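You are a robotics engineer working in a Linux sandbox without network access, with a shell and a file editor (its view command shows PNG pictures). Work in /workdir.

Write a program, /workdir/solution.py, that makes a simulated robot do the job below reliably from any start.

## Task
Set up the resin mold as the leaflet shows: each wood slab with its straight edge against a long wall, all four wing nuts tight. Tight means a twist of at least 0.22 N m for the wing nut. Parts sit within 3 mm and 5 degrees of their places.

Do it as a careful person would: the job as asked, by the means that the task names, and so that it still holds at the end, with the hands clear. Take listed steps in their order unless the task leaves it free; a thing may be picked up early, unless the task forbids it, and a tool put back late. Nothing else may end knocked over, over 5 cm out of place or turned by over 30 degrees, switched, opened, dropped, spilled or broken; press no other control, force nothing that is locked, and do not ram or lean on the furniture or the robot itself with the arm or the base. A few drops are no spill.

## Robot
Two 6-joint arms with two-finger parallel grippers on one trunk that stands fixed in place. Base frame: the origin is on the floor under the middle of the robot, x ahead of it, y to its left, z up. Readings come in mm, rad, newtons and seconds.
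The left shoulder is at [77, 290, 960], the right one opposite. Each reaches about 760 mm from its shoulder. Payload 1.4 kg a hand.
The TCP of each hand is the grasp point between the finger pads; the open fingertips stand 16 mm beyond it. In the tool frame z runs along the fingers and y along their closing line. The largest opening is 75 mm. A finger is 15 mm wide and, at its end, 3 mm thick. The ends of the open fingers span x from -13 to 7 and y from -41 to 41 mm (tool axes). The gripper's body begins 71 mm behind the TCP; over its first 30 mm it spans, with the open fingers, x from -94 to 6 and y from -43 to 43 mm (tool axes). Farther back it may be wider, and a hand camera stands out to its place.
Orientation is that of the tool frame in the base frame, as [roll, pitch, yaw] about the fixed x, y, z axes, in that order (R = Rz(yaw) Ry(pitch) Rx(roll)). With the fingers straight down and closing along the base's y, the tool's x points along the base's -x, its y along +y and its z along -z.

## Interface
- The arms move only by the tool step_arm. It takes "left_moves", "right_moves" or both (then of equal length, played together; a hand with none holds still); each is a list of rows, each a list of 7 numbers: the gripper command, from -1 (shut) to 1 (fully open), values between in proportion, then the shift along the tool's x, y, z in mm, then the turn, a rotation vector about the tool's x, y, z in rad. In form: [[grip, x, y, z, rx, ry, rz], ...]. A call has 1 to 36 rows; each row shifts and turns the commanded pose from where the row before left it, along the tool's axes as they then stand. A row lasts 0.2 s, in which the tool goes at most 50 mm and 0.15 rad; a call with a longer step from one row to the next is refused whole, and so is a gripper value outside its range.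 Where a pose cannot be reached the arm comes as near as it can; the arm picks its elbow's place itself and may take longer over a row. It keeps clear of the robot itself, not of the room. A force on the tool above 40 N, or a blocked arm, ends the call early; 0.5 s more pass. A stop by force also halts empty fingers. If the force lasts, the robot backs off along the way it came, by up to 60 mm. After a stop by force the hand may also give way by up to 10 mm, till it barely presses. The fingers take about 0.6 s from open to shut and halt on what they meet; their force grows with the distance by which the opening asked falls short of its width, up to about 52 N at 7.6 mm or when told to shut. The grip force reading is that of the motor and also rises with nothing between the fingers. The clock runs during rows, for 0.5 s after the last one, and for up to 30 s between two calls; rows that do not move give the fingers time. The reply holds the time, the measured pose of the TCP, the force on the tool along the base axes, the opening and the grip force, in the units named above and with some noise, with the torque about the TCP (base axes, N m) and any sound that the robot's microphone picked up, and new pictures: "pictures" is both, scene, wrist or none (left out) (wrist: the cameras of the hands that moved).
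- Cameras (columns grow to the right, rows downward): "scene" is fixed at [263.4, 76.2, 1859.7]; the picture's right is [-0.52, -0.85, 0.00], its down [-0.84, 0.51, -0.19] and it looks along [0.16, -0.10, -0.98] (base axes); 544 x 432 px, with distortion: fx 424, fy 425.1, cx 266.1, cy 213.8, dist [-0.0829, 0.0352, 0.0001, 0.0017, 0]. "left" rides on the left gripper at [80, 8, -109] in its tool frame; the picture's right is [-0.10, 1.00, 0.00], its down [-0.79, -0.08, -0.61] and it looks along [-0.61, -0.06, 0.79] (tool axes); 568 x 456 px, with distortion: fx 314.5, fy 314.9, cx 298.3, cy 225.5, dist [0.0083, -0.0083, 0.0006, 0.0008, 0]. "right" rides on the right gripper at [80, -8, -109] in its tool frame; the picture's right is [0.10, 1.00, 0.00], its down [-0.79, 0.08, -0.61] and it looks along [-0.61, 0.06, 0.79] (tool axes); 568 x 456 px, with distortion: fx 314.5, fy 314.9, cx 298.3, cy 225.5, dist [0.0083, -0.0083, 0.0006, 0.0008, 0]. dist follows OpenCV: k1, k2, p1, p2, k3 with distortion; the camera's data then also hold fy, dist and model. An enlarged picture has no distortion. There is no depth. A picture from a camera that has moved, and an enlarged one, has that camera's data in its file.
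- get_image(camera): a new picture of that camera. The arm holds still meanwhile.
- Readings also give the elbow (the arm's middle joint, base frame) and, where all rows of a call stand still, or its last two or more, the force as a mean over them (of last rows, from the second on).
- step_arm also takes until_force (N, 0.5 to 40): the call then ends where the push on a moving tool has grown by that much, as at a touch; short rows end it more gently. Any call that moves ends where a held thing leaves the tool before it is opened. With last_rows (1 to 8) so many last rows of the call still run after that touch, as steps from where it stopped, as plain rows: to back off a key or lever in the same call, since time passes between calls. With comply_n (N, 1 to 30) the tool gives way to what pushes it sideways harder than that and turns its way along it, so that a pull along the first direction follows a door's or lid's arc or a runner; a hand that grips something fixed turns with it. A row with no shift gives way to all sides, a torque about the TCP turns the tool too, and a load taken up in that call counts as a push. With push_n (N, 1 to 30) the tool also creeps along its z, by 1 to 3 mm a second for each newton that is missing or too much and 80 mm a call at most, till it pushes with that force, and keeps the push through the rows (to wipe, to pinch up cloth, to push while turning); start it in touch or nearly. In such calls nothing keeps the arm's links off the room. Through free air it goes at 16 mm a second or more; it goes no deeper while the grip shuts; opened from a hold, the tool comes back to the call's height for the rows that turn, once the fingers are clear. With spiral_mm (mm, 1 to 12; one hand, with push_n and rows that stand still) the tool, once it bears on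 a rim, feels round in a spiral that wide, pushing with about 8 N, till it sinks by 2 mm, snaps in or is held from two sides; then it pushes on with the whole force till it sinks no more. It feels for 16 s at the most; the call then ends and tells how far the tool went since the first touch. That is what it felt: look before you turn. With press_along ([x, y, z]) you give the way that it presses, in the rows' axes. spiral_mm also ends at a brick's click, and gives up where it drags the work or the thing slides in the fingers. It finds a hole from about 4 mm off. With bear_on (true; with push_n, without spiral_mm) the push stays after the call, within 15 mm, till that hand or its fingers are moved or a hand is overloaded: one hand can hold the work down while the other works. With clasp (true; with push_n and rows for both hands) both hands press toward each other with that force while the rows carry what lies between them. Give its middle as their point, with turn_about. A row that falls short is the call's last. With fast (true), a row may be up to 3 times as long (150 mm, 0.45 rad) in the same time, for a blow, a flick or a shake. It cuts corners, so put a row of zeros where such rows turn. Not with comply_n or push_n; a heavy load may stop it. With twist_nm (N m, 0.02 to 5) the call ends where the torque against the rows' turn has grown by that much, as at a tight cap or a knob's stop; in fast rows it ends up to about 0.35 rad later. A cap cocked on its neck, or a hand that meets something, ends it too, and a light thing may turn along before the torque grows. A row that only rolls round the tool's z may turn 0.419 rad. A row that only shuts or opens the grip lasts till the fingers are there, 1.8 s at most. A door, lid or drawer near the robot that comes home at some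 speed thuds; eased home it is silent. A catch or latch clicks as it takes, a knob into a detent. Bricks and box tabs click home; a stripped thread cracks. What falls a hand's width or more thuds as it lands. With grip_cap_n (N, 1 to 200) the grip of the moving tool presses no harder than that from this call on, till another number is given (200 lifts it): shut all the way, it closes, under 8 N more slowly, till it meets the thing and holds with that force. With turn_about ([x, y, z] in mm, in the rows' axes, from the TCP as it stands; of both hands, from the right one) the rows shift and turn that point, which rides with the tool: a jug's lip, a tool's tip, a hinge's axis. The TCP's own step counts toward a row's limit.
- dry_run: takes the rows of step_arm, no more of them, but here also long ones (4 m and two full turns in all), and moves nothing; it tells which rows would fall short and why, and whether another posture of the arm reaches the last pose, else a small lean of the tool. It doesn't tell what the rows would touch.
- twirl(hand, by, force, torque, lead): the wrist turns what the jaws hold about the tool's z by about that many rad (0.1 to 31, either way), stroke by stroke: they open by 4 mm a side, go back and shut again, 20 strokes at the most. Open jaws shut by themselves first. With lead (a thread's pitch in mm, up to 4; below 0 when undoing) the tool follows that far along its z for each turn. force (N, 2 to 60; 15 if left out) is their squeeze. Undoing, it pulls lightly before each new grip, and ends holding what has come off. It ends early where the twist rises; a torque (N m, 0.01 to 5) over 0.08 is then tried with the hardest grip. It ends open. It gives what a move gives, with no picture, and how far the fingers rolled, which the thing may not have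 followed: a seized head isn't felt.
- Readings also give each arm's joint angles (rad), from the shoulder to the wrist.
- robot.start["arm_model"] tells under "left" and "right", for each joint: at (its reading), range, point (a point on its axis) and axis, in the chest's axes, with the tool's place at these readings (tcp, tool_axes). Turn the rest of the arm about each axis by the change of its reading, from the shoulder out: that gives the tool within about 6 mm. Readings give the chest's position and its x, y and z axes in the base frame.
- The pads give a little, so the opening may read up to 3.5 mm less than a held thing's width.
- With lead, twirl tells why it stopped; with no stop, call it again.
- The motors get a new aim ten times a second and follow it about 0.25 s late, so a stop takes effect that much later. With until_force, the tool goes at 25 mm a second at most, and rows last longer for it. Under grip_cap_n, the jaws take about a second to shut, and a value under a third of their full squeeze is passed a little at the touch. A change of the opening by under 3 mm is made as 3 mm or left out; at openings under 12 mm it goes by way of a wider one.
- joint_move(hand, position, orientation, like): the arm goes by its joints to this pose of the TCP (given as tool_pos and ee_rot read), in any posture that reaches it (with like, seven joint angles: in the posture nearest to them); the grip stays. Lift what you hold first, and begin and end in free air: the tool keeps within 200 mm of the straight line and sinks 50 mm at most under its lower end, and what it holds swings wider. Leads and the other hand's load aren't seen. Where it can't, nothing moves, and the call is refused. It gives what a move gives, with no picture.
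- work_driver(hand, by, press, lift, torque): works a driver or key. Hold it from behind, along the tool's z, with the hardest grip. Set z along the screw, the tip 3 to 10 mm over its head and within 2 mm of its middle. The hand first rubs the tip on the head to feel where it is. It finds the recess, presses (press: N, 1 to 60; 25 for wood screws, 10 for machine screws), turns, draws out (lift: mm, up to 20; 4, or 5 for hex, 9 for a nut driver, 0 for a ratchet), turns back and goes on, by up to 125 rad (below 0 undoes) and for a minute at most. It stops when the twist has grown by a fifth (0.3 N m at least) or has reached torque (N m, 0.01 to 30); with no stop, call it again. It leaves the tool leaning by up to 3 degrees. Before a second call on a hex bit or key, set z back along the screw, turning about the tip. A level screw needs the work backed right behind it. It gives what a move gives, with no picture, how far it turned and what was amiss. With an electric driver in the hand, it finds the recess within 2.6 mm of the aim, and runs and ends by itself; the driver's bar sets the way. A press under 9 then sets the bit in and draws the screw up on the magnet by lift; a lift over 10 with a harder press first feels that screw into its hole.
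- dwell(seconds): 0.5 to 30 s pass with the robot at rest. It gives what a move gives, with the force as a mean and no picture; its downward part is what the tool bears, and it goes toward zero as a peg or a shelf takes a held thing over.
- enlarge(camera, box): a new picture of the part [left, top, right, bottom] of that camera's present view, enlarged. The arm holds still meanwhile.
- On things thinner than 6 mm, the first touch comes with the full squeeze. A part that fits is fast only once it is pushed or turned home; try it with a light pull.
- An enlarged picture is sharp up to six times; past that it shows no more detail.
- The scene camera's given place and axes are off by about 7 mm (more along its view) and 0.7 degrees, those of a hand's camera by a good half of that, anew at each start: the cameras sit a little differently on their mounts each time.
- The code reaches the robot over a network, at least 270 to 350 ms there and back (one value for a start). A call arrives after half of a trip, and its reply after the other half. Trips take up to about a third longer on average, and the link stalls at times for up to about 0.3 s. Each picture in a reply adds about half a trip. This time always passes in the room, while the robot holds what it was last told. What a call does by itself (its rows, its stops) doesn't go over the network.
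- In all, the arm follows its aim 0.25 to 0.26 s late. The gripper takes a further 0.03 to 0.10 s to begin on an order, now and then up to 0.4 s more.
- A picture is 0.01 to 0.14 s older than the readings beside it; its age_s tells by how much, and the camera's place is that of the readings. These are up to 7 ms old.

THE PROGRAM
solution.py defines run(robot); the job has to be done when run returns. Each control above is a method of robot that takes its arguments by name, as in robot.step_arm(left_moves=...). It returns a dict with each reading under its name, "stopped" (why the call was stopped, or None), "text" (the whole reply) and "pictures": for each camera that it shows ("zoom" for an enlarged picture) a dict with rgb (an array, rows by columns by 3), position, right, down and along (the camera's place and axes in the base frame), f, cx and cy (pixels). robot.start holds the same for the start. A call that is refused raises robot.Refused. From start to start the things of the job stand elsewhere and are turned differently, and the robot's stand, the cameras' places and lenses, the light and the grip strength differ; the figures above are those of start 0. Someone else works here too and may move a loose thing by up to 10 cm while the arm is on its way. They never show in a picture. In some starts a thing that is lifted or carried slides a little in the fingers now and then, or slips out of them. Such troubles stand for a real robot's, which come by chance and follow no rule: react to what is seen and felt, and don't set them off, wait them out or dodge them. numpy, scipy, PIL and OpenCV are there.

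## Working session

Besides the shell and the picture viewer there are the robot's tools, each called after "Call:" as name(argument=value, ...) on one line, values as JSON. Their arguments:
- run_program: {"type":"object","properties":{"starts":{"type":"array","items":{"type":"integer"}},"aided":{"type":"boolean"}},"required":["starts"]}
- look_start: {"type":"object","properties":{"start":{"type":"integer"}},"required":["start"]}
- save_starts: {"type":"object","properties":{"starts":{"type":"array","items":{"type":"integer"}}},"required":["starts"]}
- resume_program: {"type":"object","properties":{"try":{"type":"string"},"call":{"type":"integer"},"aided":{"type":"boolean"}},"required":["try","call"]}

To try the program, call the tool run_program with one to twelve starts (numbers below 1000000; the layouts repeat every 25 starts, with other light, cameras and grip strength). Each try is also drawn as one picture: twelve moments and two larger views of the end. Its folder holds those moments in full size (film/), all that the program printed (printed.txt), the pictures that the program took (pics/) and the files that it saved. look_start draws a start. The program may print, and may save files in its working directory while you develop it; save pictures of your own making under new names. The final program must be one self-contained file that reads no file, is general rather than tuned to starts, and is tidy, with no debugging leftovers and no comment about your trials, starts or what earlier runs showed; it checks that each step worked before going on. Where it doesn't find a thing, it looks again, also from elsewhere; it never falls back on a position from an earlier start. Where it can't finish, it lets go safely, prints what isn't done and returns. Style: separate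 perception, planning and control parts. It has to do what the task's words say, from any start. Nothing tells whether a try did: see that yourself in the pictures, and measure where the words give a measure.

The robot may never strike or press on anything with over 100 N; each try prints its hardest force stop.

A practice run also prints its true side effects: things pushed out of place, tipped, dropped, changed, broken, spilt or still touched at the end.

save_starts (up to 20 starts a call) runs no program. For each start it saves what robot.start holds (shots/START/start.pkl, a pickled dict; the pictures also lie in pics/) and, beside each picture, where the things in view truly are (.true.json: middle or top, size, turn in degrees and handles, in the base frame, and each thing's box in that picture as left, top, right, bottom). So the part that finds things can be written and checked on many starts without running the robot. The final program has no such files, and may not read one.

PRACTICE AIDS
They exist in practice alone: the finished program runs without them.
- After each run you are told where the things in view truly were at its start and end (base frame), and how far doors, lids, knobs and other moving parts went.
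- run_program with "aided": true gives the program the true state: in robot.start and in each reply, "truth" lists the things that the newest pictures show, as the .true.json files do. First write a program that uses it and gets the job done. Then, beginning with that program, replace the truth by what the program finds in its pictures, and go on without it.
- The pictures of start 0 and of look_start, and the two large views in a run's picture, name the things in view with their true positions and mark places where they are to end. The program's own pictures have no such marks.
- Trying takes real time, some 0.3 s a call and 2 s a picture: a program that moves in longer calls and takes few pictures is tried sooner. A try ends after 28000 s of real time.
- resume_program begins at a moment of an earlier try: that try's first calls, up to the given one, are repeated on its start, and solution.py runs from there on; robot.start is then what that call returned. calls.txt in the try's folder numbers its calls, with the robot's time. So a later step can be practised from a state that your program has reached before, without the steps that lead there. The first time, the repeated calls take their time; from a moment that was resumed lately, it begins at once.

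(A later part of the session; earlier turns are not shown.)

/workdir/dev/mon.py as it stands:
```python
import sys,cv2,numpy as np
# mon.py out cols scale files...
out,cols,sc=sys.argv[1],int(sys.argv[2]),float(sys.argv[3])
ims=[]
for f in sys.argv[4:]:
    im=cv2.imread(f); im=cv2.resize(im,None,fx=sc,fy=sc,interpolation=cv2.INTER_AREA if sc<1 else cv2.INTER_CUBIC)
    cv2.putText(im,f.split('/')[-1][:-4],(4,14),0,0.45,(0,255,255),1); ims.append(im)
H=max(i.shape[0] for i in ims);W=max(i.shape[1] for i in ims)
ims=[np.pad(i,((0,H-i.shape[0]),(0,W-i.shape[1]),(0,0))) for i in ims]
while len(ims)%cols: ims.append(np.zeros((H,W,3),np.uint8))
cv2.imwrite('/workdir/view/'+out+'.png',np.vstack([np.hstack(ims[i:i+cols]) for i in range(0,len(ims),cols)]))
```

Call:
run_program(starts=[172,173,174,175,176,177,178,179,180,181,182,183], aided=false)

```text
start 172: the program ran to its end; ended at 1465 s after 487 calls; force stops 0; side effects: none; picture: runs/058_start172/film.png
truly, at the start (base frame, mm): long mold wall middle [566.0, 196.0, 753.0], turned 0.0 degrees; short mold wall middle [388.0, 139.0, 753.0], turned 1.0 degrees; walnut slab middle [521.0, -206.0, 749.0], turned -1.0 degrees; clamp bar middle [589.0, 340.0, 749.0], turned 77.0 degrees; long mold wall middle [561.0, 262.0, 753.0], turned 0.0 degrees; short mold wall middle [365.0, -91.0, 753.0], turned -5.0 degrees; maple slab middle [477.0, -293.0, 749.0], turned -9.0 degrees; clamp bar middle [451.0, 451.0, 749.0], turned 63.0 degrees; wing nut middle [428.0, -426.0, 750.0], turned -165.0 degrees; wing nut middle [483.0, -383.0, 750.0], turned -91.0 degrees; wing nut middle [597.0, -377.0, 750.0], turned 138.0 degrees; wing nut middle [638.0, -423.0, 750.0], turned -176.0 degrees
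truly, at the end (base frame, mm): long mold wall middle [480.0, 10.0, 768.0], turned -94.0 degrees; short mold wall middle [568.0, 120.0, 768.0], turned 86.0 degrees; walnut slab middle [515.0, 7.0, 764.0], turned -94.0 degrees; clamp bar middle [559.0, -55.0, 782.0], turned 86.0 degrees; long mold wall middle [643.0, -1.0, 768.0], turned 86.0 degrees; short mold wall middle [554.0, -111.0, 768.0], turned -94.0 degrees; maple slab middle [609.0, 1.0, 764.0], turned 86.0 degrees; clamp bar middle [566.0, 66.0, 782.0], turned 86.0 degrees; wing nut middle [477.0, -49.0, 801.0], turned -144.0 degrees; wing nut middle [485.0, 71.0, 801.0], turned -119.0 degrees; wing nut middle [647.0, 60.0, 801.0], turned -112.0 degrees; wing nut middle [639.0, -60.0, 801.0], turned -131.0 degrees

start 173: the program ran to its end; ended at 1331 s after 449 calls; force stops 0; side effects: none; picture: runs/058_start173/film.png
truly, at the start (base frame, mm): long mold wall middle [515.0, 197.0, 753.0], turned -179.0 degrees; short mold wall middle [413.0, 70.0, 753.0], turned 157.0 degrees; walnut slab middle [565.0, -207.0, 749.0], turned 6.0 degrees; clamp bar middle [465.0, 298.0, 749.0], turned 91.0 degrees; long mold wall middle [555.0, 255.0, 753.0], turned 1.0 degrees; short mold wall middle [380.0, -139.0, 753.0], turned -14.0 degrees; maple slab middle [646.0, -288.0, 749.0], turned -1.0 degrees; clamp bar middle [542.0, 448.0, 749.0], turned -176.0 degrees; wing nut middle [557.0, -414.0, 750.0], turned -62.0 degrees; wing nut middle [459.0, -459.0, 750.0], turned 119.0 degrees; wing nut middle [615.0, -439.0, 750.0], turned -92.0 degrees; wing nut middle [695.0, -421.0, 750.0], turned -161.0 degrees
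truly, at the end (base frame, mm): long mold wall middle [639.0, -2.0, 768.0], turned 92.0 degrees; short mold wall middle [552.0, 111.0, 768.0], turned 92.0 degrees; walnut slab middle [511.0, -9.0, 764.0], turned -88.0 degrees; clamp bar middle [555.0, 56.0, 782.0], turned 92.0 degrees; long mold wall middle [476.0, -8.0, 768.0], turned -88.0 degrees; short mold wall middle [561.0, -121.0, 768.0], turned -88.0 degrees; maple slab middle [604.0, -3.0, 764.0], turned 92.0 degrees; clamp bar middle [559.0, -66.0, 782.0], turned 92.0 degrees; wing nut middle [479.0, -68.0, 801.0], turned 67.0 degrees; wing nut middle [474.0, 52.0, 801.0], turned -103.0 degrees; wing nut middle [636.0, 58.0, 801.0], turned -115.0 degrees; wing nut middle [641.0, -62.0, 801.0], turned -129.0 degrees

start 174: the program ran to its end; ended at 1384 s after 560 calls; force stops 0; side effects: none; picture: runs/058_start174/film.png
truly, at the start (base frame, mm): long mold wall middle [555.0, 195.0, 753.0], turned -1.0 degrees; short mold wall middle [436.0, 74.0, 753.0], turned -173.0 degrees; walnut slab middle [542.0, -201.0, 749.0], turned 2.0 degrees; clamp bar middle [378.0, 274.0, 749.0], turned 171.0 degrees; long mold wall middle [553.0, 273.0, 753.0], turned -12.0 degrees; short mold wall middle [391.0, -100.0, 753.0], turned -16.0 degrees; maple slab middle [605.0, -287.0, 749.0], turned 7.0 degrees; clamp bar middle [572.0, 417.0, 749.0], turned -151.0 degrees; wing nut middle [457.0, -288.0, 750.0], turned 144.0 degrees; wing nut middle [444.0, -398.0, 750.0], turned 110.0 degrees; wing nut middle [576.0, -435.0, 750.0], turned -47.0 degrees; wing nut middle [752.0, -279.0, 750.0], turned -164.0 degrees; mold base middle [570.0, 0.0, 772.0], turned -90.0 degrees
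truly, at the end (base frame, mm): long mold wall middle [342.0, 2.0, 768.0], turned -90.0 degrees; short mold wall middle [471.0, 185.0, 753.0], turned -112.0 degrees; walnut slab middle [542.0, -201.0, 749.0], turned 2.0 degrees; clamp bar middle [378.0, 274.0, 749.0], turned 171.0 degrees; long mold wall middle [503.0, -1.0, 768.0], turned -91.0 degrees; short mold wall middle [386.0, -241.0, 753.0], turned -23.0 degrees; maple slab middle [605.0, -287.0, 749.0], turned 7.0 degrees; clamp bar middle [572.0, 417.0, 749.0], turned -151.0 degrees; wing nut middle [457.0, -288.0, 750.0], turned 144.0 degrees; wing nut middle [444.0, -398.0, 750.0], turned 110.0 degrees; wing nut middle [576.0, -435.0, 750.0], turned -47.0 degrees; wing nut middle [752.0, -279.0, 750.0], turned -164.0 degrees
Not done, as the short wall did not go in: a short wall, a short wall, the walnut slab, the walnut slab against its wall, the maple slab, the maple slab against its wall, a clamp bar, a clamp bar, a wing nut, a wing nut, a wing nut, a wing nut, putting the mold back

start 175: the program ran to its end; ended at 1379 s after 478 calls; force stops 0; side effects: none; picture: runs/058_start175/film.png
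truly, at the start (base frame, mm): long mold wall middle [564.0, 175.0, 753.0], turned 1.0 degrees; short mold wall middle [365.0, 108.0, 753.0], turned 4.0 degrees; walnut slab middle [578.0, -194.0, 749.0], turned -5.0 degrees; clamp bar middle [507.0, 347.0, 749.0], turned 84.0 degrees; long mold wall middle [618.0, 266.0, 753.0], turned 1.0 degrees; short mold wall middle [414.0, -144.0, 753.0], turned -11.0 degrees; maple slab middle [502.0, -312.0, 749.0], turned -2.0 degrees; clamp bar middle [569.0, 426.0, 749.0], turned -103.0 degrees; wing nut middle [392.0, -433.0, 750.0], turned -129.0 degrees; wing nut middle [446.0, -442.0, 750.0], turned 84.0 degrees; wing nut middle [490.0, -385.0, 750.0], turned 96.0 degrees; wing nut middle [709.0, -273.0, 750.0], turned 104.0 degrees; mold base middle [570.0, 0.0, 772.0], turned -90.0 degrees
truly, at the end (base frame, mm): long mold wall middle [486.0, 5.0, 768.0], turned -92.0 degrees; short mold wall middle [570.0, 118.0, 768.0], turned 88.0 degrees; walnut slab middle [521.0, 2.0, 764.0], turned -92.0 degrees; clamp bar middle [569.0, 64.0, 782.0], turned 88.0 degrees; long mold wall middle [649.0, 0.0, 768.0], turned 88.0 degrees; short mold wall middle [564.0, -114.0, 768.0], turned -92.0 degrees; maple slab middle [614.0, 1.0, 764.0], turned 88.0 degrees; clamp bar middle [565.0, -58.0, 782.0], turned -92.0 degrees; wing nut middle [484.0, -55.0, 801.0], turned -142.0 degrees; wing nut middle [650.0, 60.0, 801.0], turned 60.0 degrees; wing nut middle [488.0, 65.0, 801.0], turned 64.0 degrees; wing nut middle [646.0, -60.0, 801.0], turned 44.0 degrees

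start 176: the program ran to its end; ended at 1422 s after 490 calls; force stops 0; side effects: none; picture: runs/058_start176/film.png
truly, at the start (base frame, mm): long mold wall middle [526.0, 352.0, 753.0], turned 3.0 degrees; short mold wall middle [378.0, 231.0, 753.0], turned 177.0 degrees; walnut slab middle [473.0, -51.0, 749.0], turned 5.0 degrees; clamp bar middle [483.0, 580.0, 749.0], turned -95.0 degrees; long mold wall middle [622.0, 438.0, 753.0], turned -1.0 degrees; short mold wall middle [428.0, 98.0, 753.0], turned 0.0 degrees; maple slab middle [528.0, -130.0, 749.0], turned -3.0 degrees; clamp bar middle [546.0, 494.0, 749.0], turned -91.0 degrees; wing nut middle [568.0, -280.0, 750.0], turned -45.0 degrees; wing nut middle [431.0, -244.0, 750.0], turned -151.0 degrees; wing nut middle [517.0, -204.0, 750.0], turned 81.0 degrees; wing nut middle [759.0, -195.0, 750.0], turned 46.0 degrees; mold base middle [570.0, 150.0, 772.0], turned -90.0 degrees
truly, at the end (base frame, mm): long mold wall middle [476.0, 163.0, 768.0], turned -96.0 degrees; short mold wall middle [569.0, 269.0, 768.0], turned 84.0 degrees; walnut slab middle [511.0, 158.0, 764.0], turned -96.0 degrees; clamp bar middle [563.0, 214.0, 782.0], turned -96.0 degrees; long mold wall middle [639.0, 145.0, 768.0], turned 84.0 degrees; short mold wall middle [544.0, 38.0, 768.0], turned 84.0 degrees; maple slab middle [604.0, 149.0, 764.0], turned 84.0 degrees; clamp bar middle [551.0, 96.0, 782.0], turned -96.0 degrees; wing nut middle [644.0, 206.0, 801.0], turned 90.0 degrees; wing nut middle [483.0, 223.0, 801.0], turned -120.0 degrees; wing nut middle [470.0, 104.0, 801.0], turned 28.0 degrees; wing nut middle [631.0, 86.0, 801.0], turned -150.0 degrees

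start 177: the program ran to its end; ended at 1600 s after 544 calls; force stops 0; side effects: none; picture: runs/058_start177/film.png
truly, at the start (base frame, mm): long mold wall middle [519.0, 285.0, 753.0], turned -4.0 degrees; short mold wall middle [395.0, 167.0, 753.0], turned -140.0 degrees; walnut slab middle [559.0, -103.0, 749.0], turned 2.0 degrees; clamp bar middle [591.0, 407.0, 749.0], turned 99.0 degrees; long mold wall middle [540.0, 344.0, 753.0], turned -4.0 degrees; short mold wall middle [412.0, 1.0, 753.0], turned 3.0 degrees; maple slab middle [489.0, -178.0, 749.0], turned 3.0 degrees; clamp bar middle [670.0, 533.0, 749.0], turned 51.0 degrees; wing nut middle [443.0, -273.0, 750.0], turned 85.0 degrees; wing nut middle [549.0, -245.0, 750.0], turned 160.0 degrees; wing nut middle [511.0, -355.0, 750.0], turned -36.0 degrees; wing nut middle [570.0, -330.0, 750.0], turned 92.0 degrees; mold base middle [570.0, 100.0, 772.0], turned -90.0 degrees
truly, at the end (base frame, mm): long mold wall middle [472.0, 116.0, 768.0], turned -95.0 degrees; short mold wall middle [563.0, 225.0, 768.0], turned -95.0 degrees; walnut slab middle [507.0, 111.0, 764.0], turned -95.0 degrees; clamp bar middle [559.0, 170.0, 782.0], turned 85.0 degrees; long mold wall middle [635.0, 102.0, 768.0], turned 85.0 degrees; short mold wall middle [542.0, -7.0, 768.0], turned -95.0 degrees; maple slab middle [600.0, 103.0, 764.0], turned 85.0 degrees; clamp bar middle [549.0, 49.0, 782.0], turned 85.0 degrees; wing nut middle [478.0, 176.0, 801.0], turned 61.0 degrees; wing nut middle [639.0, 162.0, 801.0], turned -112.0 degrees; wing nut middle [468.0, 57.0, 801.0], turned 37.0 degrees; wing nut middle [629.0, 43.0, 801.0], turned 28.0 degrees

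start 178: the program ran to its end; ended at 1359 s after 465 calls; force stops 0; side effects: none; picture: runs/058_start178/film.png
truly, at the start (base frame, mm): long mold wall middle [510.0, 288.0, 753.0], turned -3.0 degrees; short mold wall middle [390.0, 180.0, 753.0], turned 156.0 degrees; walnut slab middle [572.0, -106.0, 749.0], turned 1.0 degrees; clamp bar middle [495.0, 410.0, 749.0], turned -78.0 degrees; long mold wall middle [592.0, 339.0, 753.0], turned -178.0 degrees; short mold wall middle [393.0, -35.0, 753.0], turned 24.0 degrees; maple slab middle [478.0, -180.0, 749.0], turned 3.0 degrees; clamp bar middle [623.0, 556.0, 749.0], turned -70.0 degrees; wing nut middle [378.0, -272.0, 750.0], turned -79.0 degrees; wing nut middle [485.0, -332.0, 750.0], turned 52.0 degrees; wing nut middle [615.0, -331.0, 750.0], turned 86.0 degrees; wing nut middle [699.0, -241.0, 750.0], turned -97.0 degrees; mold base middle [570.0, 100.0, 772.0], turned -90.0 degrees
truly, at the end (base frame, mm): long mold wall middle [479.0, 110.0, 768.0], turned -95.0 degrees; short mold wall middle [570.0, 218.0, 768.0], turned 85.0 degrees; walnut slab middle [514.0, 105.0, 764.0], turned -95.0 degrees; clamp bar middle [566.0, 164.0, 782.0], turned -95.0 degrees; long mold wall middle [642.0, 96.0, 768.0], turned 85.0 degrees; short mold wall middle [551.0, -13.0, 768.0], turned 85.0 degrees; maple slab middle [607.0, 99.0, 764.0], turned 85.0 degrees; clamp bar middle [554.0, 44.0, 782.0], turned -95.0 degrees; wing nut middle [485.0, 170.0, 801.0], turned -118.0 degrees; wing nut middle [475.0, 51.0, 801.0], turned 39.0 degrees; wing nut middle [646.0, 157.0, 801.0], turned 58.0 degrees; wing nut middle [636.0, 37.0, 801.0], turned -139.0 degrees

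start 179: the program ran to its end; ended at 1950 s after 767 calls; force stops 0; side effects: none; picture: runs/058_start179/film.png
truly, at the start (base frame, mm): long mold wall middle [518.0, 209.0, 753.0], turned 0.0 degrees; short mold wall middle [398.0, 74.0, 753.0], turned 4.0 degrees; walnut slab middle [546.0, -195.0, 749.0], turned 0.0 degrees; clamp bar middle [484.0, 349.0, 749.0], turned 79.0 degrees; long mold wall middle [529.0, 269.0, 753.0], turned 1.0 degrees; short mold wall middle [387.0, -128.0, 753.0], turned 0.0 degrees; maple slab middle [635.0, -285.0, 749.0], turned -4.0 degrees; clamp bar middle [521.0, 470.0, 749.0], turned -78.0 degrees; wing nut middle [446.0, -365.0, 750.0], turned 39.0 degrees; wing nut middle [535.0, -408.0, 750.0], turned -127.0 degrees; wing nut middle [564.0, -478.0, 750.0], turned 42.0 degrees; wing nut middle [721.0, -404.0, 750.0], turned 26.0 degrees; mold base middle [570.0, 0.0, 772.0], turned -90.0 degrees
truly, at the end (base frame, mm): long mold wall middle [648.0, 0.0, 768.0], turned 87.0 degrees; short mold wall middle [570.0, 120.0, 768.0], turned -93.0 degrees; walnut slab middle [520.0, 5.0, 764.0], turned -93.0 degrees; clamp bar middle [569.0, 65.0, 782.0], turned 87.0 degrees; long mold wall middle [485.0, 8.0, 768.0], turned -93.0 degrees; short mold wall middle [560.0, -112.0, 768.0], turned -93.0 degrees; maple slab middle [613.0, 3.0, 764.0], turned 87.0 degrees; clamp bar middle [564.0, -56.0, 782.0], turned -93.0 degrees; wing nut middle [488.0, 68.0, 801.0], turned 62.0 degrees; wing nut middle [483.0, -52.0, 801.0], turned -141.0 degrees; wing nut middle [650.0, 61.0, 801.0], turned -121.0 degrees; wing nut middle [645.0, -59.0, 801.0], turned 14.0 degrees

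start 180: the program ran to its end; ended at 1388 s after 475 calls; force stops 0; side effects: none; picture: runs/058_start180/film.png
truly, at the start (base frame, mm): long mold wall middle [527.0, 362.0, 753.0], turned 0.0 degrees; short mold wall middle [417.0, 248.0, 753.0], turned 12.0 degrees; walnut slab middle [510.0, -50.0, 749.0], turned 172.0 degrees; clamp bar middle [541.0, 466.0, 749.0], turned -92.0 degrees; long mold wall middle [513.0, 414.0, 753.0], turned 2.0 degrees; short mold wall middle [432.0, 81.0, 753.0], turned -4.0 degrees; maple slab middle [562.0, -184.0, 749.0], turned -3.0 degrees; clamp bar middle [518.0, 597.0, 749.0], turned 37.0 degrees; wing nut middle [393.0, -197.0, 750.0], turned 13.0 degrees; wing nut middle [546.0, -284.0, 750.0], turned -96.0 degrees; wing nut middle [463.0, -272.0, 750.0], turned 141.0 degrees; wing nut middle [600.0, -275.0, 750.0], turned -52.0 degrees; mold base middle [570.0, 150.0, 772.0], turned -90.0 degrees
truly, at the end (base frame, mm): long mold wall middle [475.0, 158.0, 768.0], turned -94.0 degrees; short mold wall middle [564.0, 267.0, 768.0], turned -94.0 degrees; walnut slab middle [510.0, 154.0, 764.0], turned -94.0 degrees; clamp bar middle [562.0, 213.0, 782.0], turned -94.0 degrees; long mold wall middle [638.0, 146.0, 768.0], turned 86.0 degrees; short mold wall middle [547.0, 36.0, 768.0], turned -94.0 degrees; maple slab middle [604.0, 147.0, 764.0], turned 86.0 degrees; clamp bar middle [552.0, 92.0, 782.0], turned -94.0 degrees; wing nut middle [481.0, 219.0, 801.0], turned 56.0 degrees; wing nut middle [642.0, 206.0, 801.0], turned -111.0 degrees; wing nut middle [471.0, 99.0, 801.0], turned -140.0 degrees; wing nut middle [633.0, 87.0, 801.0], turned 51.0 degrees

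start 181: the program ran to its end; ended at 1397 s after 478 calls; force stops 0; side effects: none; picture: runs/058_start181/film.png
truly, at the start (base frame, mm): long mold wall middle [527.0, 261.0, 753.0], turned -1.0 degrees; short mold wall middle [391.0, 107.0, 753.0], turned -174.0 degrees; walnut slab middle [522.0, -150.0, 749.0], turned -10.0 degrees; clamp bar middle [592.0, 370.0, 749.0], turned -89.0 degrees; long mold wall middle [550.0, 302.0, 753.0], turned -1.0 degrees; short mold wall middle [374.0, -79.0, 753.0], turned -1.0 degrees; maple slab middle [530.0, -251.0, 749.0], turned 0.0 degrees; clamp bar middle [558.0, 471.0, 749.0], turned -73.0 degrees; wing nut middle [466.0, -378.0, 750.0], turned -70.0 degrees; wing nut middle [407.0, -344.0, 750.0], turned 148.0 degrees; wing nut middle [590.0, -316.0, 750.0], turned 22.0 degrees; wing nut middle [636.0, -413.0, 750.0], turned -176.0 degrees
truly, at the end (base frame, mm): long mold wall middle [478.0, 59.0, 768.0], turned -93.0 degrees; short mold wall middle [567.0, 170.0, 768.0], turned -93.0 degrees; walnut slab middle [513.0, 56.0, 764.0], turned -93.0 degrees; clamp bar middle [556.0, -5.0, 782.0], turned -93.0 degrees; long mold wall middle [641.0, 51.0, 768.0], turned 87.0 degrees; short mold wall middle [552.0, -61.0, 768.0], turned -93.0 degrees; maple slab middle [606.0, 51.0, 764.0], turned 87.0 degrees; clamp bar middle [562.0, 116.0, 782.0], turned -93.0 degrees; wing nut middle [475.0, 0.0, 801.0], turned 39.0 degrees; wing nut middle [482.0, 120.0, 801.0], turned -118.0 degrees; wing nut middle [644.0, 111.0, 801.0], turned 58.0 degrees; wing nut middle [637.0, -9.0, 801.0], turned -137.0 degrees

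start 182: the program ran to its end; ended at 1452 s after 489 calls; force stops 0; side effects: none; picture: runs/058_start182/film.png
truly, at the start (base frame, mm): long mold wall middle [548.0, 172.0, 753.0], turned 1.0 degrees; short mold wall middle [371.0, 112.0, 753.0], turned -8.0 degrees; walnut slab middle [543.0, -222.0, 749.0], turned -1.0 degrees; clamp bar middle [607.0, 349.0, 749.0], turned -84.0 degrees; long mold wall middle [498.0, 253.0, 753.0], turned 3.0 degrees; short mold wall middle [399.0, -100.0, 753.0], turned -19.0 degrees; maple slab middle [510.0, -310.0, 749.0], turned -2.0 degrees; clamp bar middle [538.0, 470.0, 749.0], turned 54.0 degrees; wing nut middle [563.0, -404.0, 750.0], turned -156.0 degrees; wing nut middle [444.0, -462.0, 750.0], turned -23.0 degrees; wing nut middle [505.0, -452.0, 750.0], turned -159.0 degrees; wing nut middle [659.0, -398.0, 750.0], turned 138.0 degrees; mold base middle [570.0, 0.0, 772.0], turned -90.0 degrees
truly, at the end (base frame, mm): long mold wall middle [647.0, 2.0, 768.0], turned 87.0 degrees; short mold wall middle [571.0, 122.0, 768.0], turned -93.0 degrees; walnut slab middle [519.0, 7.0, 764.0], turned -93.0 degrees; clamp bar middle [564.0, -53.0, 782.0], turned -93.0 degrees; long mold wall middle [484.0, 10.0, 768.0], turned -93.0 degrees; short mold wall middle [559.0, -109.0, 768.0], turned -93.0 degrees; maple slab middle [610.0, 5.0, 764.0], turned 87.0 degrees; clamp bar middle [568.0, 68.0, 782.0], turned 87.0 degrees; wing nut middle [482.0, -49.0, 801.0], turned -141.0 degrees; wing nut middle [488.0, 71.0, 801.0], turned 56.0 degrees; wing nut middle [649.0, 63.0, 801.0], turned -122.0 degrees; wing nut middle [644.0, -57.0, 801.0], turned -138.0 degrees

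start 183: the program ran to its end; ended at 1441 s after 512 calls; force stops 0; side effects: none; picture: runs/058_start183/film.png
truly, at the start (base frame, mm): long mold wall middle [492.0, 198.0, 753.0], turned -1.0 degrees; short mold wall middle [434.0, -3.0, 753.0], turned 179.0 degrees; walnut slab middle [542.0, -198.0, 749.0], turned 1.0 degrees; clamp bar middle [549.0, 317.0, 749.0], turned -91.0 degrees; long mold wall middle [564.0, 262.0, 753.0], turned -5.0 degrees; short mold wall middle [394.0, -124.0, 753.0], turned -2.0 degrees; maple slab middle [574.0, -293.0, 749.0], turned 8.0 degrees; clamp bar middle [544.0, 446.0, 749.0], turned 18.0 degrees; wing nut middle [530.0, -460.0, 750.0], turned 112.0 degrees; wing nut middle [633.0, -380.0, 750.0], turned 16.0 degrees; wing nut middle [600.0, -444.0, 750.0], turned 93.0 degrees; wing nut middle [766.0, -436.0, 750.0], turned -67.0 degrees; mold base middle [570.0, 0.0, 772.0], turned -90.0 degrees
truly, at the end (base frame, mm): long mold wall middle [641.0, -6.0, 768.0], turned 93.0 degrees; short mold wall middle [564.0, -126.0, 768.0], turned 93.0 degrees; walnut slab middle [513.0, -14.0, 764.0], turned -87.0 degrees; clamp bar middle [556.0, 51.0, 782.0], turned -88.0 degrees; long mold wall middle [478.0, -13.0, 768.0], turned -88.0 degrees; short mold wall middle [553.0, 106.0, 768.0], turned -87.0 degrees; maple slab middle [606.0, -8.0, 764.0], turned 93.0 degrees; clamp bar middle [562.0, -71.0, 782.0], turned 93.0 degrees; wing nut middle [475.0, 46.0, 801.0], turned -88.0 degrees; wing nut middle [481.0, -73.0, 801.0], turned 48.0 degrees; wing nut middle [637.0, 54.0, 801.0], turned 64.0 degrees; wing nut middle [643.0, -66.0, 801.0], turned 68.0 degrees
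```

```bash
cd /workdir; ls runs/058_start174/pics | grep png | head -70 | tr '\n' ' '; sed -n '/^def propose_long/,/^def /p' src/d_vision.py; sed -n '/^def find_edges/,/^def sweep/p' src/d_vision.py
```

```text
000_left.png 000_right.png 000_scene.png 004_scene.png 005_scene.png 006_zoom.png 007_zoom.png 008_zoom.png 009_zoom.png 010_left.png 012_left.png 014_left.png 016_left.png 018_left.png 021_right.png 022_right.png 024_right.png 026_right.png 028_right.png 031_left.png 036_left.png 037_left.png 042_left.png 043_left.png 045_left.png 046_left.png 052_left.png 055_right.png 061_right.png 062_right.png 068_right.png 071_left.png 076_left.png 077_left.png 083_left.png 085_right.png 098_right.png 101_left.png 104_left.png 105_left.png 112_left.png 113_left.png 114_left.png 120_left.png 121_left.png 127_left.png 128_left.png 129_left.png 140_left.png 141_left.png 142_left.png 143_left.png 153_left.png 157_left.png 158_left.png 163_left.png 164_left.png 171_left.png 172_left.png 173_left.png 174_left.png 175_left.png 185_left.png 186_left.png 187_left.png 188_left.png 199_left.png 202_left.png 203_left.png 208_left.png def propose_long(top, shape, table, count, perched):
    """Places (x, y, yaw) where a face of the shape's colour and size stands out; unless perched, from the table."""
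    colour, around = top.likeness(shape.colour, table), top.likeness("table", table)
    if shape.kind is NUT:
        colour *= 1 - top.likeness("white", table)
    reach = int(np.hypot(shape.length, shape.width) / 2 / top.step) + 8
    best, best_yaw = np.zeros_like(colour), np.zeros_like(colour)
    for yaw in rad(np.arange(0, 180, 15 if shape.kind is NUT else 3)):
        masks = []
        for grown in (-3, 3, 17):
            corners = rectangle(shape.length + grown, np.ptp(shape.outline[:, 1]) + grown) @ rot_z(yaw)[:2, :2].T
            masks.append(cv2.fillConvexPoly(np.zeros((2 * reach + 1,) * 2, np.float32),
                                            (16 * (corners / top.step + reach)).astype(np.int32), 1, shift=4))
        face, ring = masks[0] / masks[0].sum(), (masks[2] - masks[1]) / (masks[2] - masks[1]).sum()
        score = cv2.filter2D(colour, -1, face - 0.8 * ring, borderType=cv2.BORDER_CONSTANT)
        if not perched:
            score *= 0.3 + 0.7 * cv2.filter2D(around, -1, ring)
        best_yaw[score > best] = yaw
        best = np.maximum(best, score)
    return top.places(best, best_yaw, 0.05 if shape.kind is NUT else 0.1, (1.5 * shape.length, 2 * shape.width), count)


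def propose_nuts(top, shape, table, count, perched):
def find_edges(view, lens, body, blockers, reach):
    """Looks across each visible edge of a body, up to reach pixels to either side.

    Returns the edge points, their normals in the picture, for each the positions along
    the normal and the merits of the best few edges found there, and the points' weights.
    """
    frame = body.pose
    to_camera = inv(lens) @ frame
    points, tangents, normals, kinds = body.shape.edges(inv(to_camera)[:3, 3])
    local = apply(to_camera, points)
    pixels = view.project(local)
    keep = view.shows(pixels) & (local[:, 2] > 30)
    if keep.sum() >= 6:
        keep[keep] = ~hidden(lens[:3, 3], apply(frame, points[keep]), blockers)
    face = face_tint(view, lens, body, blockers) if keep.sum() >= 6 else None
    if face is None:
        return None
    points, tangents, normals, kinds, pixels = (a[keep] for a in (points, tangents, normals, kinds, pixels))
    along = view.project(apply(to_camera, points + 0.5 * tangents)) - pixels
    outward = view.project(apply(to_camera, points + 0.5 * normals)) - pixels
    weight = np.minimum(norm(along, axis=1), 1.5)
    along /= np.maximum(norm(along, axis=1, keepdims=True), 1e-9)
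    across = along[:, ::-1] * [1, -1]
    across *= np.where((across * outward).sum(axis=1) < 0, -1, 1)[:, None]

    offsets = np.arange(-reach - 4, reach + 4.1, 0.5)
    line = pixels[:, None] + offsets[:, None] * across[:, None]
    profile = sum(view.sample(line + k * along[:, None]) for k in (-1, 0, 1)) / 3
    strength = 2 * norm(ndimage.gaussian_filter1d(profile, 1.5, axis=1, order=1), axis=2)
    tints = tint(ndimage.uniform_filter1d(profile, 3, axis=1))
    inside, outside = np.roll(tints, 5, axis=1), np.roll(tints, -5, axis=1)
    scale = np.where(kinds[:, None, None] == HUE_EDGE, [0.25, 0.25, 1.2],
                     [0.09, 0.09, 0.55 if body.shape.colour == "metal" else 0.3])
    like_inside, like_outside = (1 / (1 + (((t - face) / scale) ** 2).sum(axis=2)) for t in (inside, outside))
    darker_inside = np.clip((outside - inside)[..., 2] / 0.3, 0, 1)
    bounding = like_inside * (1.15 - like_outside)
    fitting = np.choose(kinds[:, None], [bounding, bounding, darker_inside, 0.4])
    merit = fitting * strength ** 2 / (strength ** 2 + 49)
    before, after = np.roll(strength, 1, axis=1), np.roll(strength, -1, axis=1)
    merit *= (strength > before) & (strength >= after) & (strength > 3) & (np.abs(offsets) <= reach)
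    exact = offsets + 0.25 * (before - after) / np.minimum(before - 2 * strength + after, -1e-6)
    best = np.argsort(-merit, axis=1)[:, :3]
    found = np.take_along_axis(exact, best, axis=1) + (pixels * across).sum(axis=1, keepdims=True)
    return points, across, found, np.take_along_axis(merit, best, axis=1), weight


def fit(belief, views, camera, bodies, screens=list, reaches=(10, 5, 2.5), start=None):
    """Updates the belief till the bodies' edges and those in the views agree.

    All views are from the camera as it stands. screens() lists what else hides things.
    start is a change of the belief's state to begin from.
    """
    size = len(belief.covariance)
    moved = np.zeros(size) if start is None else start.copy()
    belief.step(moved)
    coarsest = min(view.focal[0] for view in views)
    for reach in reaches:
        matches, lens = [], camera.pose
        blockers = [(body.pose, body.shape.solids, 1.0) for body in bodies]
        for (index, body), view in itertools.product(enumerate(bodies), views):
            others = [] if body.shape.face is None else screens() + blockers[:index] + blockers[index + 1:]
            zoom = view.focal[0] / coarsest
            edges = find_edges(view, lens, body, others, np.ceil(reach * zoom))
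            if edges is not None:
                matches.append((body, view, zoom, edges))
        for width in np.geomspace(0.6, 0.2, 4) * reach:
            information, gradient = np.zeros((size, size)), np.zeros(size)
            tally = {body: np.zeros(2) for body in bodies}
            lens, camera_twists = camera.pose, belief.twists(camera)
            for body, view, zoom, (points, across, found, merit, weight) in matches:
                world = apply(body.pose, points)
                local = apply(inv(lens), world)
                errors = (view.project(local) * across).sum(axis=1, keepdims=True) - found
                trust = merit / (1 + (errors / (width * zoom)) ** 2) ** 2
                pick = trust.argmax(axis=1)[:, None]
                error, trust, merit = (np.take_along_axis(a, pick, axis=1)[:, 0] for a in (errors, trust, merit))
                agrees = (np.abs(error) < body.shape.slack + 0.5 * zoom) & (merit > 0.04)
                tally[body] += [weight.sum(), weight @ agrees]
                pull = across * view.focal / local[:, 2:]
                pull = np.c_[pull, -(pull * local[:, :2]).sum(axis=1) / local[:, 2]] @ lens[:3, :3].T
                slopes = np.c_[pull, np.cross(world, pull)]
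                weights = weight * trust / (zoom * (0.9 + 0.3 * width) ** 2)
                twists = belief.twists(body) - camera_twists
                information += twists.T @ (slopes.T @ (slopes * weights[:, None])) @ twists
                gradient += twists.T @ (slopes.T @ (weights * error))
            system = np.eye(size) + belief.covariance @ information
            change = np.linalg.solve(system, belief.covariance @ (information @ moved - gradient)) - moved
            belief.step(change)
            moved += change
    covariance = np.linalg.solve(system, belief.covariance)
    belief.covariance = (covariance + covariance.T) / 2
    for body, (seen, agreeing) in tally.items():
        body.seen, body.support = seen, agreeing / max(seen, 1)
    return matches


# ======================================================================================
# Perception: colours, and searching for things by them
# ======================================================================================
# Tints relative to the table's: usual value and tolerance.
COLOURS = {"table": ((0, 0, -0.1), (0.06, 0.06, 0.6)),
           "blue": ((-0.54, 0.37, -0.2), (0.2, 0.13, 0.3)),
           "white": ((-0.16, -0.05, 0.35), (0.08, 0.07, 0.25)),
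           "metal": ((-0.15, -0.04, 0.1), (0.06, 0.06, 0.55)),
           "paper": ((-0.15, -0.08, 0.0), (0.07, 0.08, 0.4)),
           "maple": ((0.0, -0.36, 0.17), (0.1, 0.12, 0.35)),
           "walnut": ((0.1, -0.2, -0.6), (0.08, 0.08, 0.35)),
           "bark": ((0.05, -0.2, -0.9), (0.1, 0.1, 0.45))}
DARK = 4.2  # the brightness under which a hue tells little


class Camera(Node):
    """A camera's pose, and the redness and blueness that its colour cast gives the pink table top."""

    def __init__(self, parent, local, picture):
        super().__init__(parent, local)
        view, spots = View(picture), [(x, y, TABLE_HEIGHT) for x in range(320, 700, 6) for y in range(-400, 560, 6)]
        pixels = view.project(apply(inv(picture_pose(picture)), np.array(spots)))
        tints = tint(view.sample(pixels[view.shows(pixels)]))
        hues = tints[tints[:, 2] > DARK, :2]
        self.hue = np.median(hues[hues.sum(axis=1) > np.percentile(hues.sum(axis=1), 70)], axis=0)
        self.hue = self.table_tint(view)[:2]

    def table_tint(self, view):
        """The tint of the table top in one of this camera's views."""
        tints = tint(cv2.blur(view.rgb, (5, 5))[::4, ::4]).reshape(-1, 3)
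        near = tints[(norm(tints[:, :2] - self.hue, axis=1) < 0.06) & (tints[:, 2] > DARK)]
        if len(near) < 100:
            return np.r_[self.hue, np.percentile(tints[:, 2], 65)]
        return np.r_[np.median(near[:, :2], axis=0), np.percentile(near[:, 2], 65)]


def likeness(tints, colour, table):
    """How well each tint is the colour's, from 0 to 1."""
    usual, tolerance = COLOURS[colour]
    off = (((tints - table - usual) / tolerance) ** 2).sum(axis=-1)
    return (1 / (1 + (off / 2) ** 2)).astype(np.float32)


def clear_pixels(view, lens, blockers):
    """1 where none of the blockers covers the picture, else 0."""
    mask = np.ones(view.rgb.shape[:2], np.float32)
    for frame, solids, _ in blockers:
        for solid in solids:
            corners = apply(inv(lens) @ frame, solid.corners)
            corners[:, 2] = np.maximum(corners[:, 2], 10)
            pixels = corners[:, :2] / corners[:, 2:] * view.focal + view.centre
            cv2.fillConvexPoly(mask, cv2.convexHull(pixels.round().astype(np.int32)), 0)
    return cv2.erode(mask, np.ones((5, 5), np.uint8))


def sweep(belief, view, camera, bodies, table, blockers=()):
```

View /workdir/runs/058_start174/film.png

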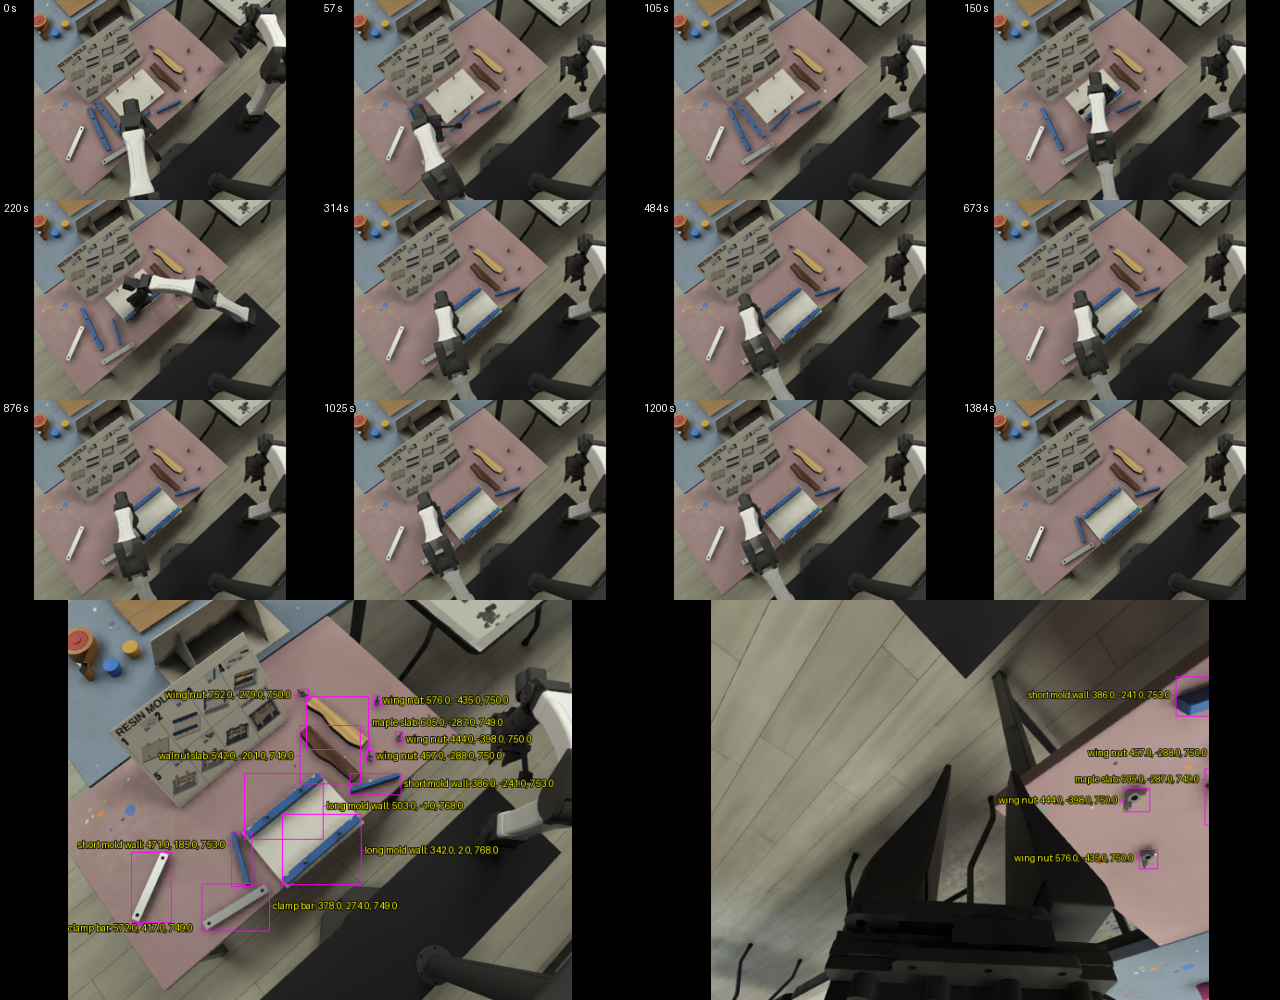

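```bash
cd /workdir; P=runs/058_start174/pics; python dev/mon.py m1 3 0.95 $P/{007_zoom,012_left,014_left,101_left,104_left,105_left,113_left,120_left,128_left}.png; ls dev/flip.py; head -50 dev/flip.py
```

```text
dev/flip.py
OVR={}
_up=Body.upright_pose.fget
def _up2(s):
    if s.shape in OVR: return max([s.pose@flat(0,0,0,t)@OVR[s.shape] for t in np.arange(0,6,s.shape.period)],key=lambda f: round(f[2,2],3))
    return _up(s)
Body.upright_pose=property(_up2)
def unroll(H,body,target,half):
    shape=body.shape;saved=shape.righted;ex={g:g.exact for g in grasps(shape)}
    for g in ex: g.exact=g.exact and abs(g.tool[0,3])>=27 and g.tool[0,3]*g.tool[0,2]<0.1
    shape.righted=target;OVR[shape]=inv(target.upright)
    for _ in range(4):
        giver=H.arms[int(body.pose[1,3]<0)]
        goals=[m@flat(0,0,0,np.pi*half) for m in meeting_poses(H.world,giver,shape)]
        plan=H.pick([body],goals,[swept_zone(H.base.pose,H.berth())],[giver])
        if plan is None: continue
        if plan.final: H.hand_over(plan.arm,plan.place);break
        H.set_down(plan.arm,plan.place)
    shape.righted=saved;del OVR[shape]
    for g in ex: g.exact=ex[g]
def forget(H,body):
    kind=body.shape.kind;log('FORGET',body.shape.__class__.__name__,deg6(difference(body.state,np.eye(4))))
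    H.world.lose(body,fallen=True);H.survey();log('NOW',body.shape.__class__.__name__,deg6(difference(body.state,np.eye(4))))
```

View /workdir/view/m1.png

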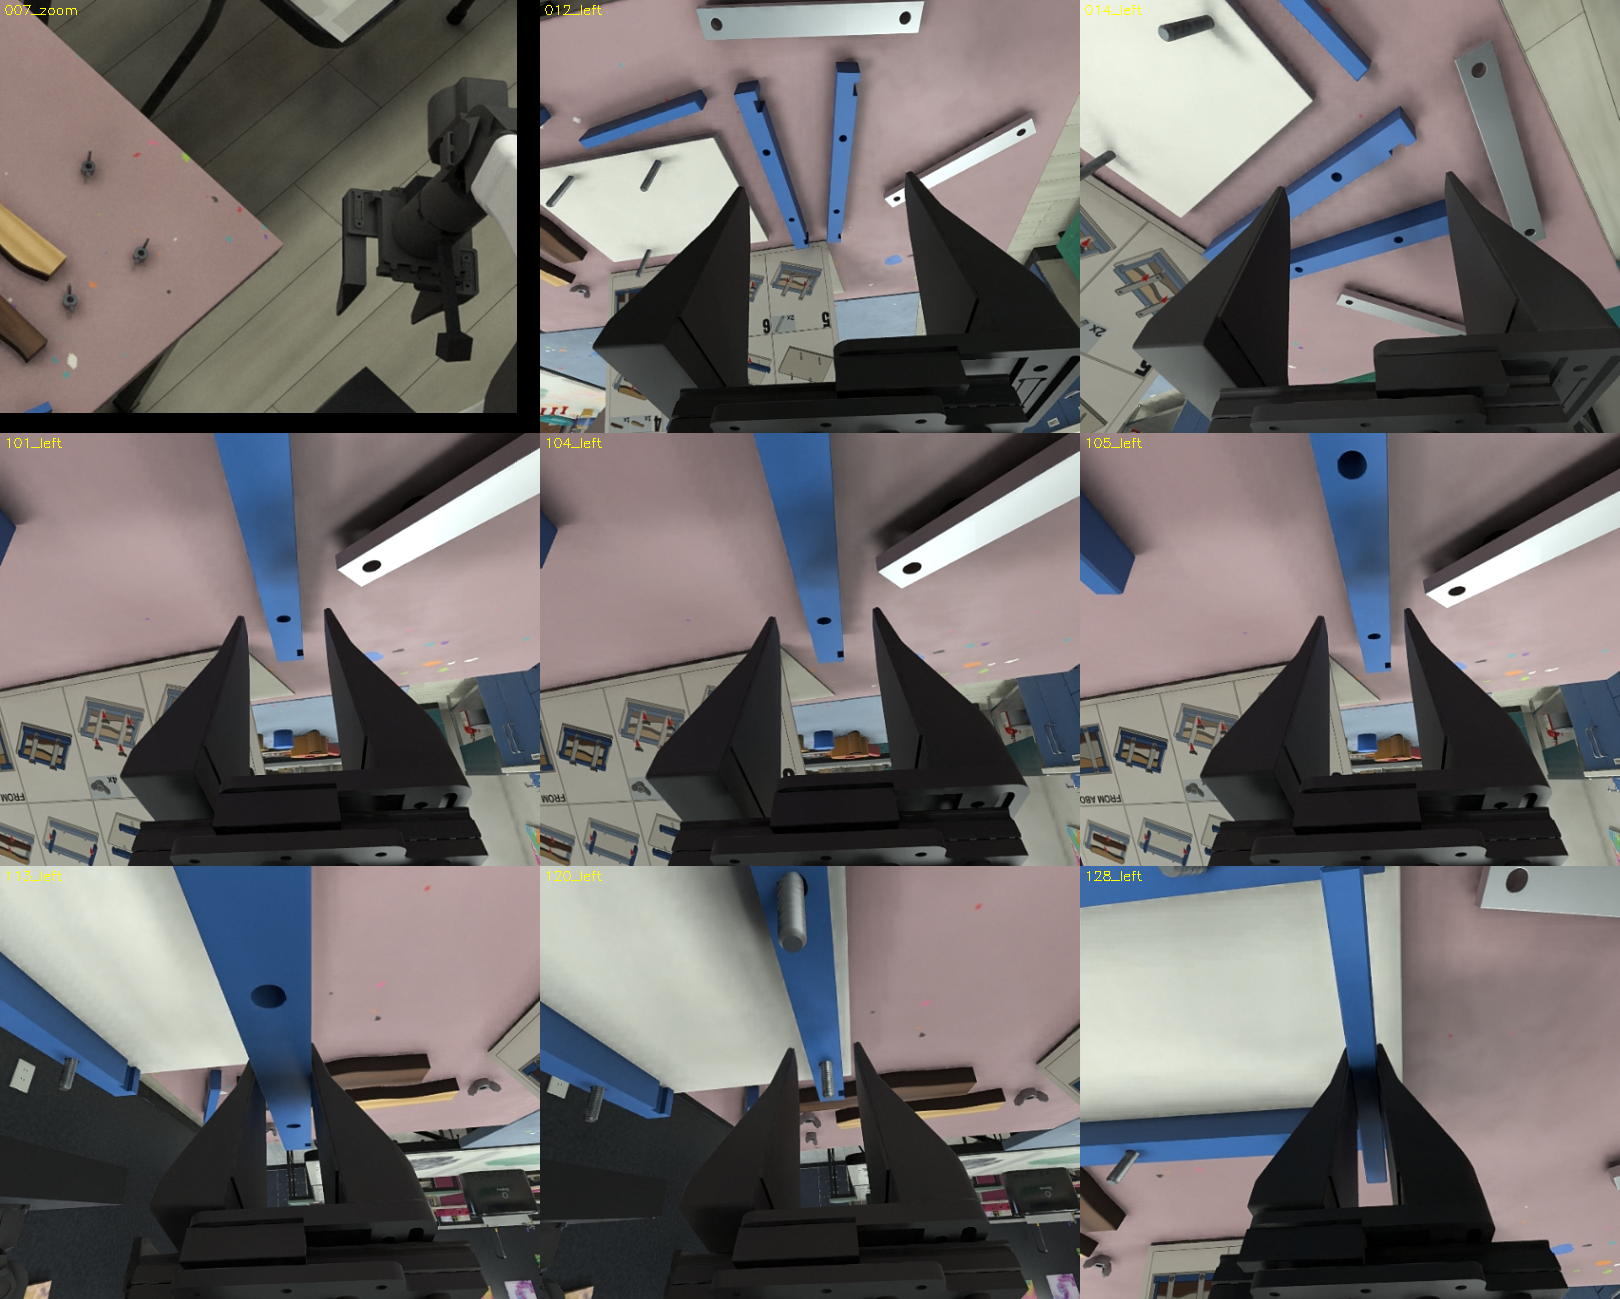

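```bash
cd /workdir; ls; wc -l src/*; diff -r src src_058 && echo same; cmp solution.py dev/final_058.py && echo final_same; ls runs | tail -30
```

```text
dev
old
pics
runs
shots
solution.py
src
src_033
src_037
src_040
src_047
src_048
src_054
src_058
src_before_righting
start0
view
   179 src/a_geometry.py
   388 src/b_models.py
   141 src/c_belief.py
   393 src/d_vision.py
   323 src/e_world.py
   394 src/f_planning.py
   243 src/g_control.py
   494 src/h_handling.py
   217 src/i_job.py
  2772 total
same
final_same
054_start164
054_start165
054_start166
054_start167
054_start168
054_start169
054_start170
054_start171
055_start159
055_start163
055_start168
055_start171
056_start163
056_start171
057_start159
057_start163
057_start168
057_start171
058_start172
058_start173
058_start174
058_start175
058_start176
058_start177
058_start178
058_start179
058_start180
058_start181
058_start182
058_start183
```

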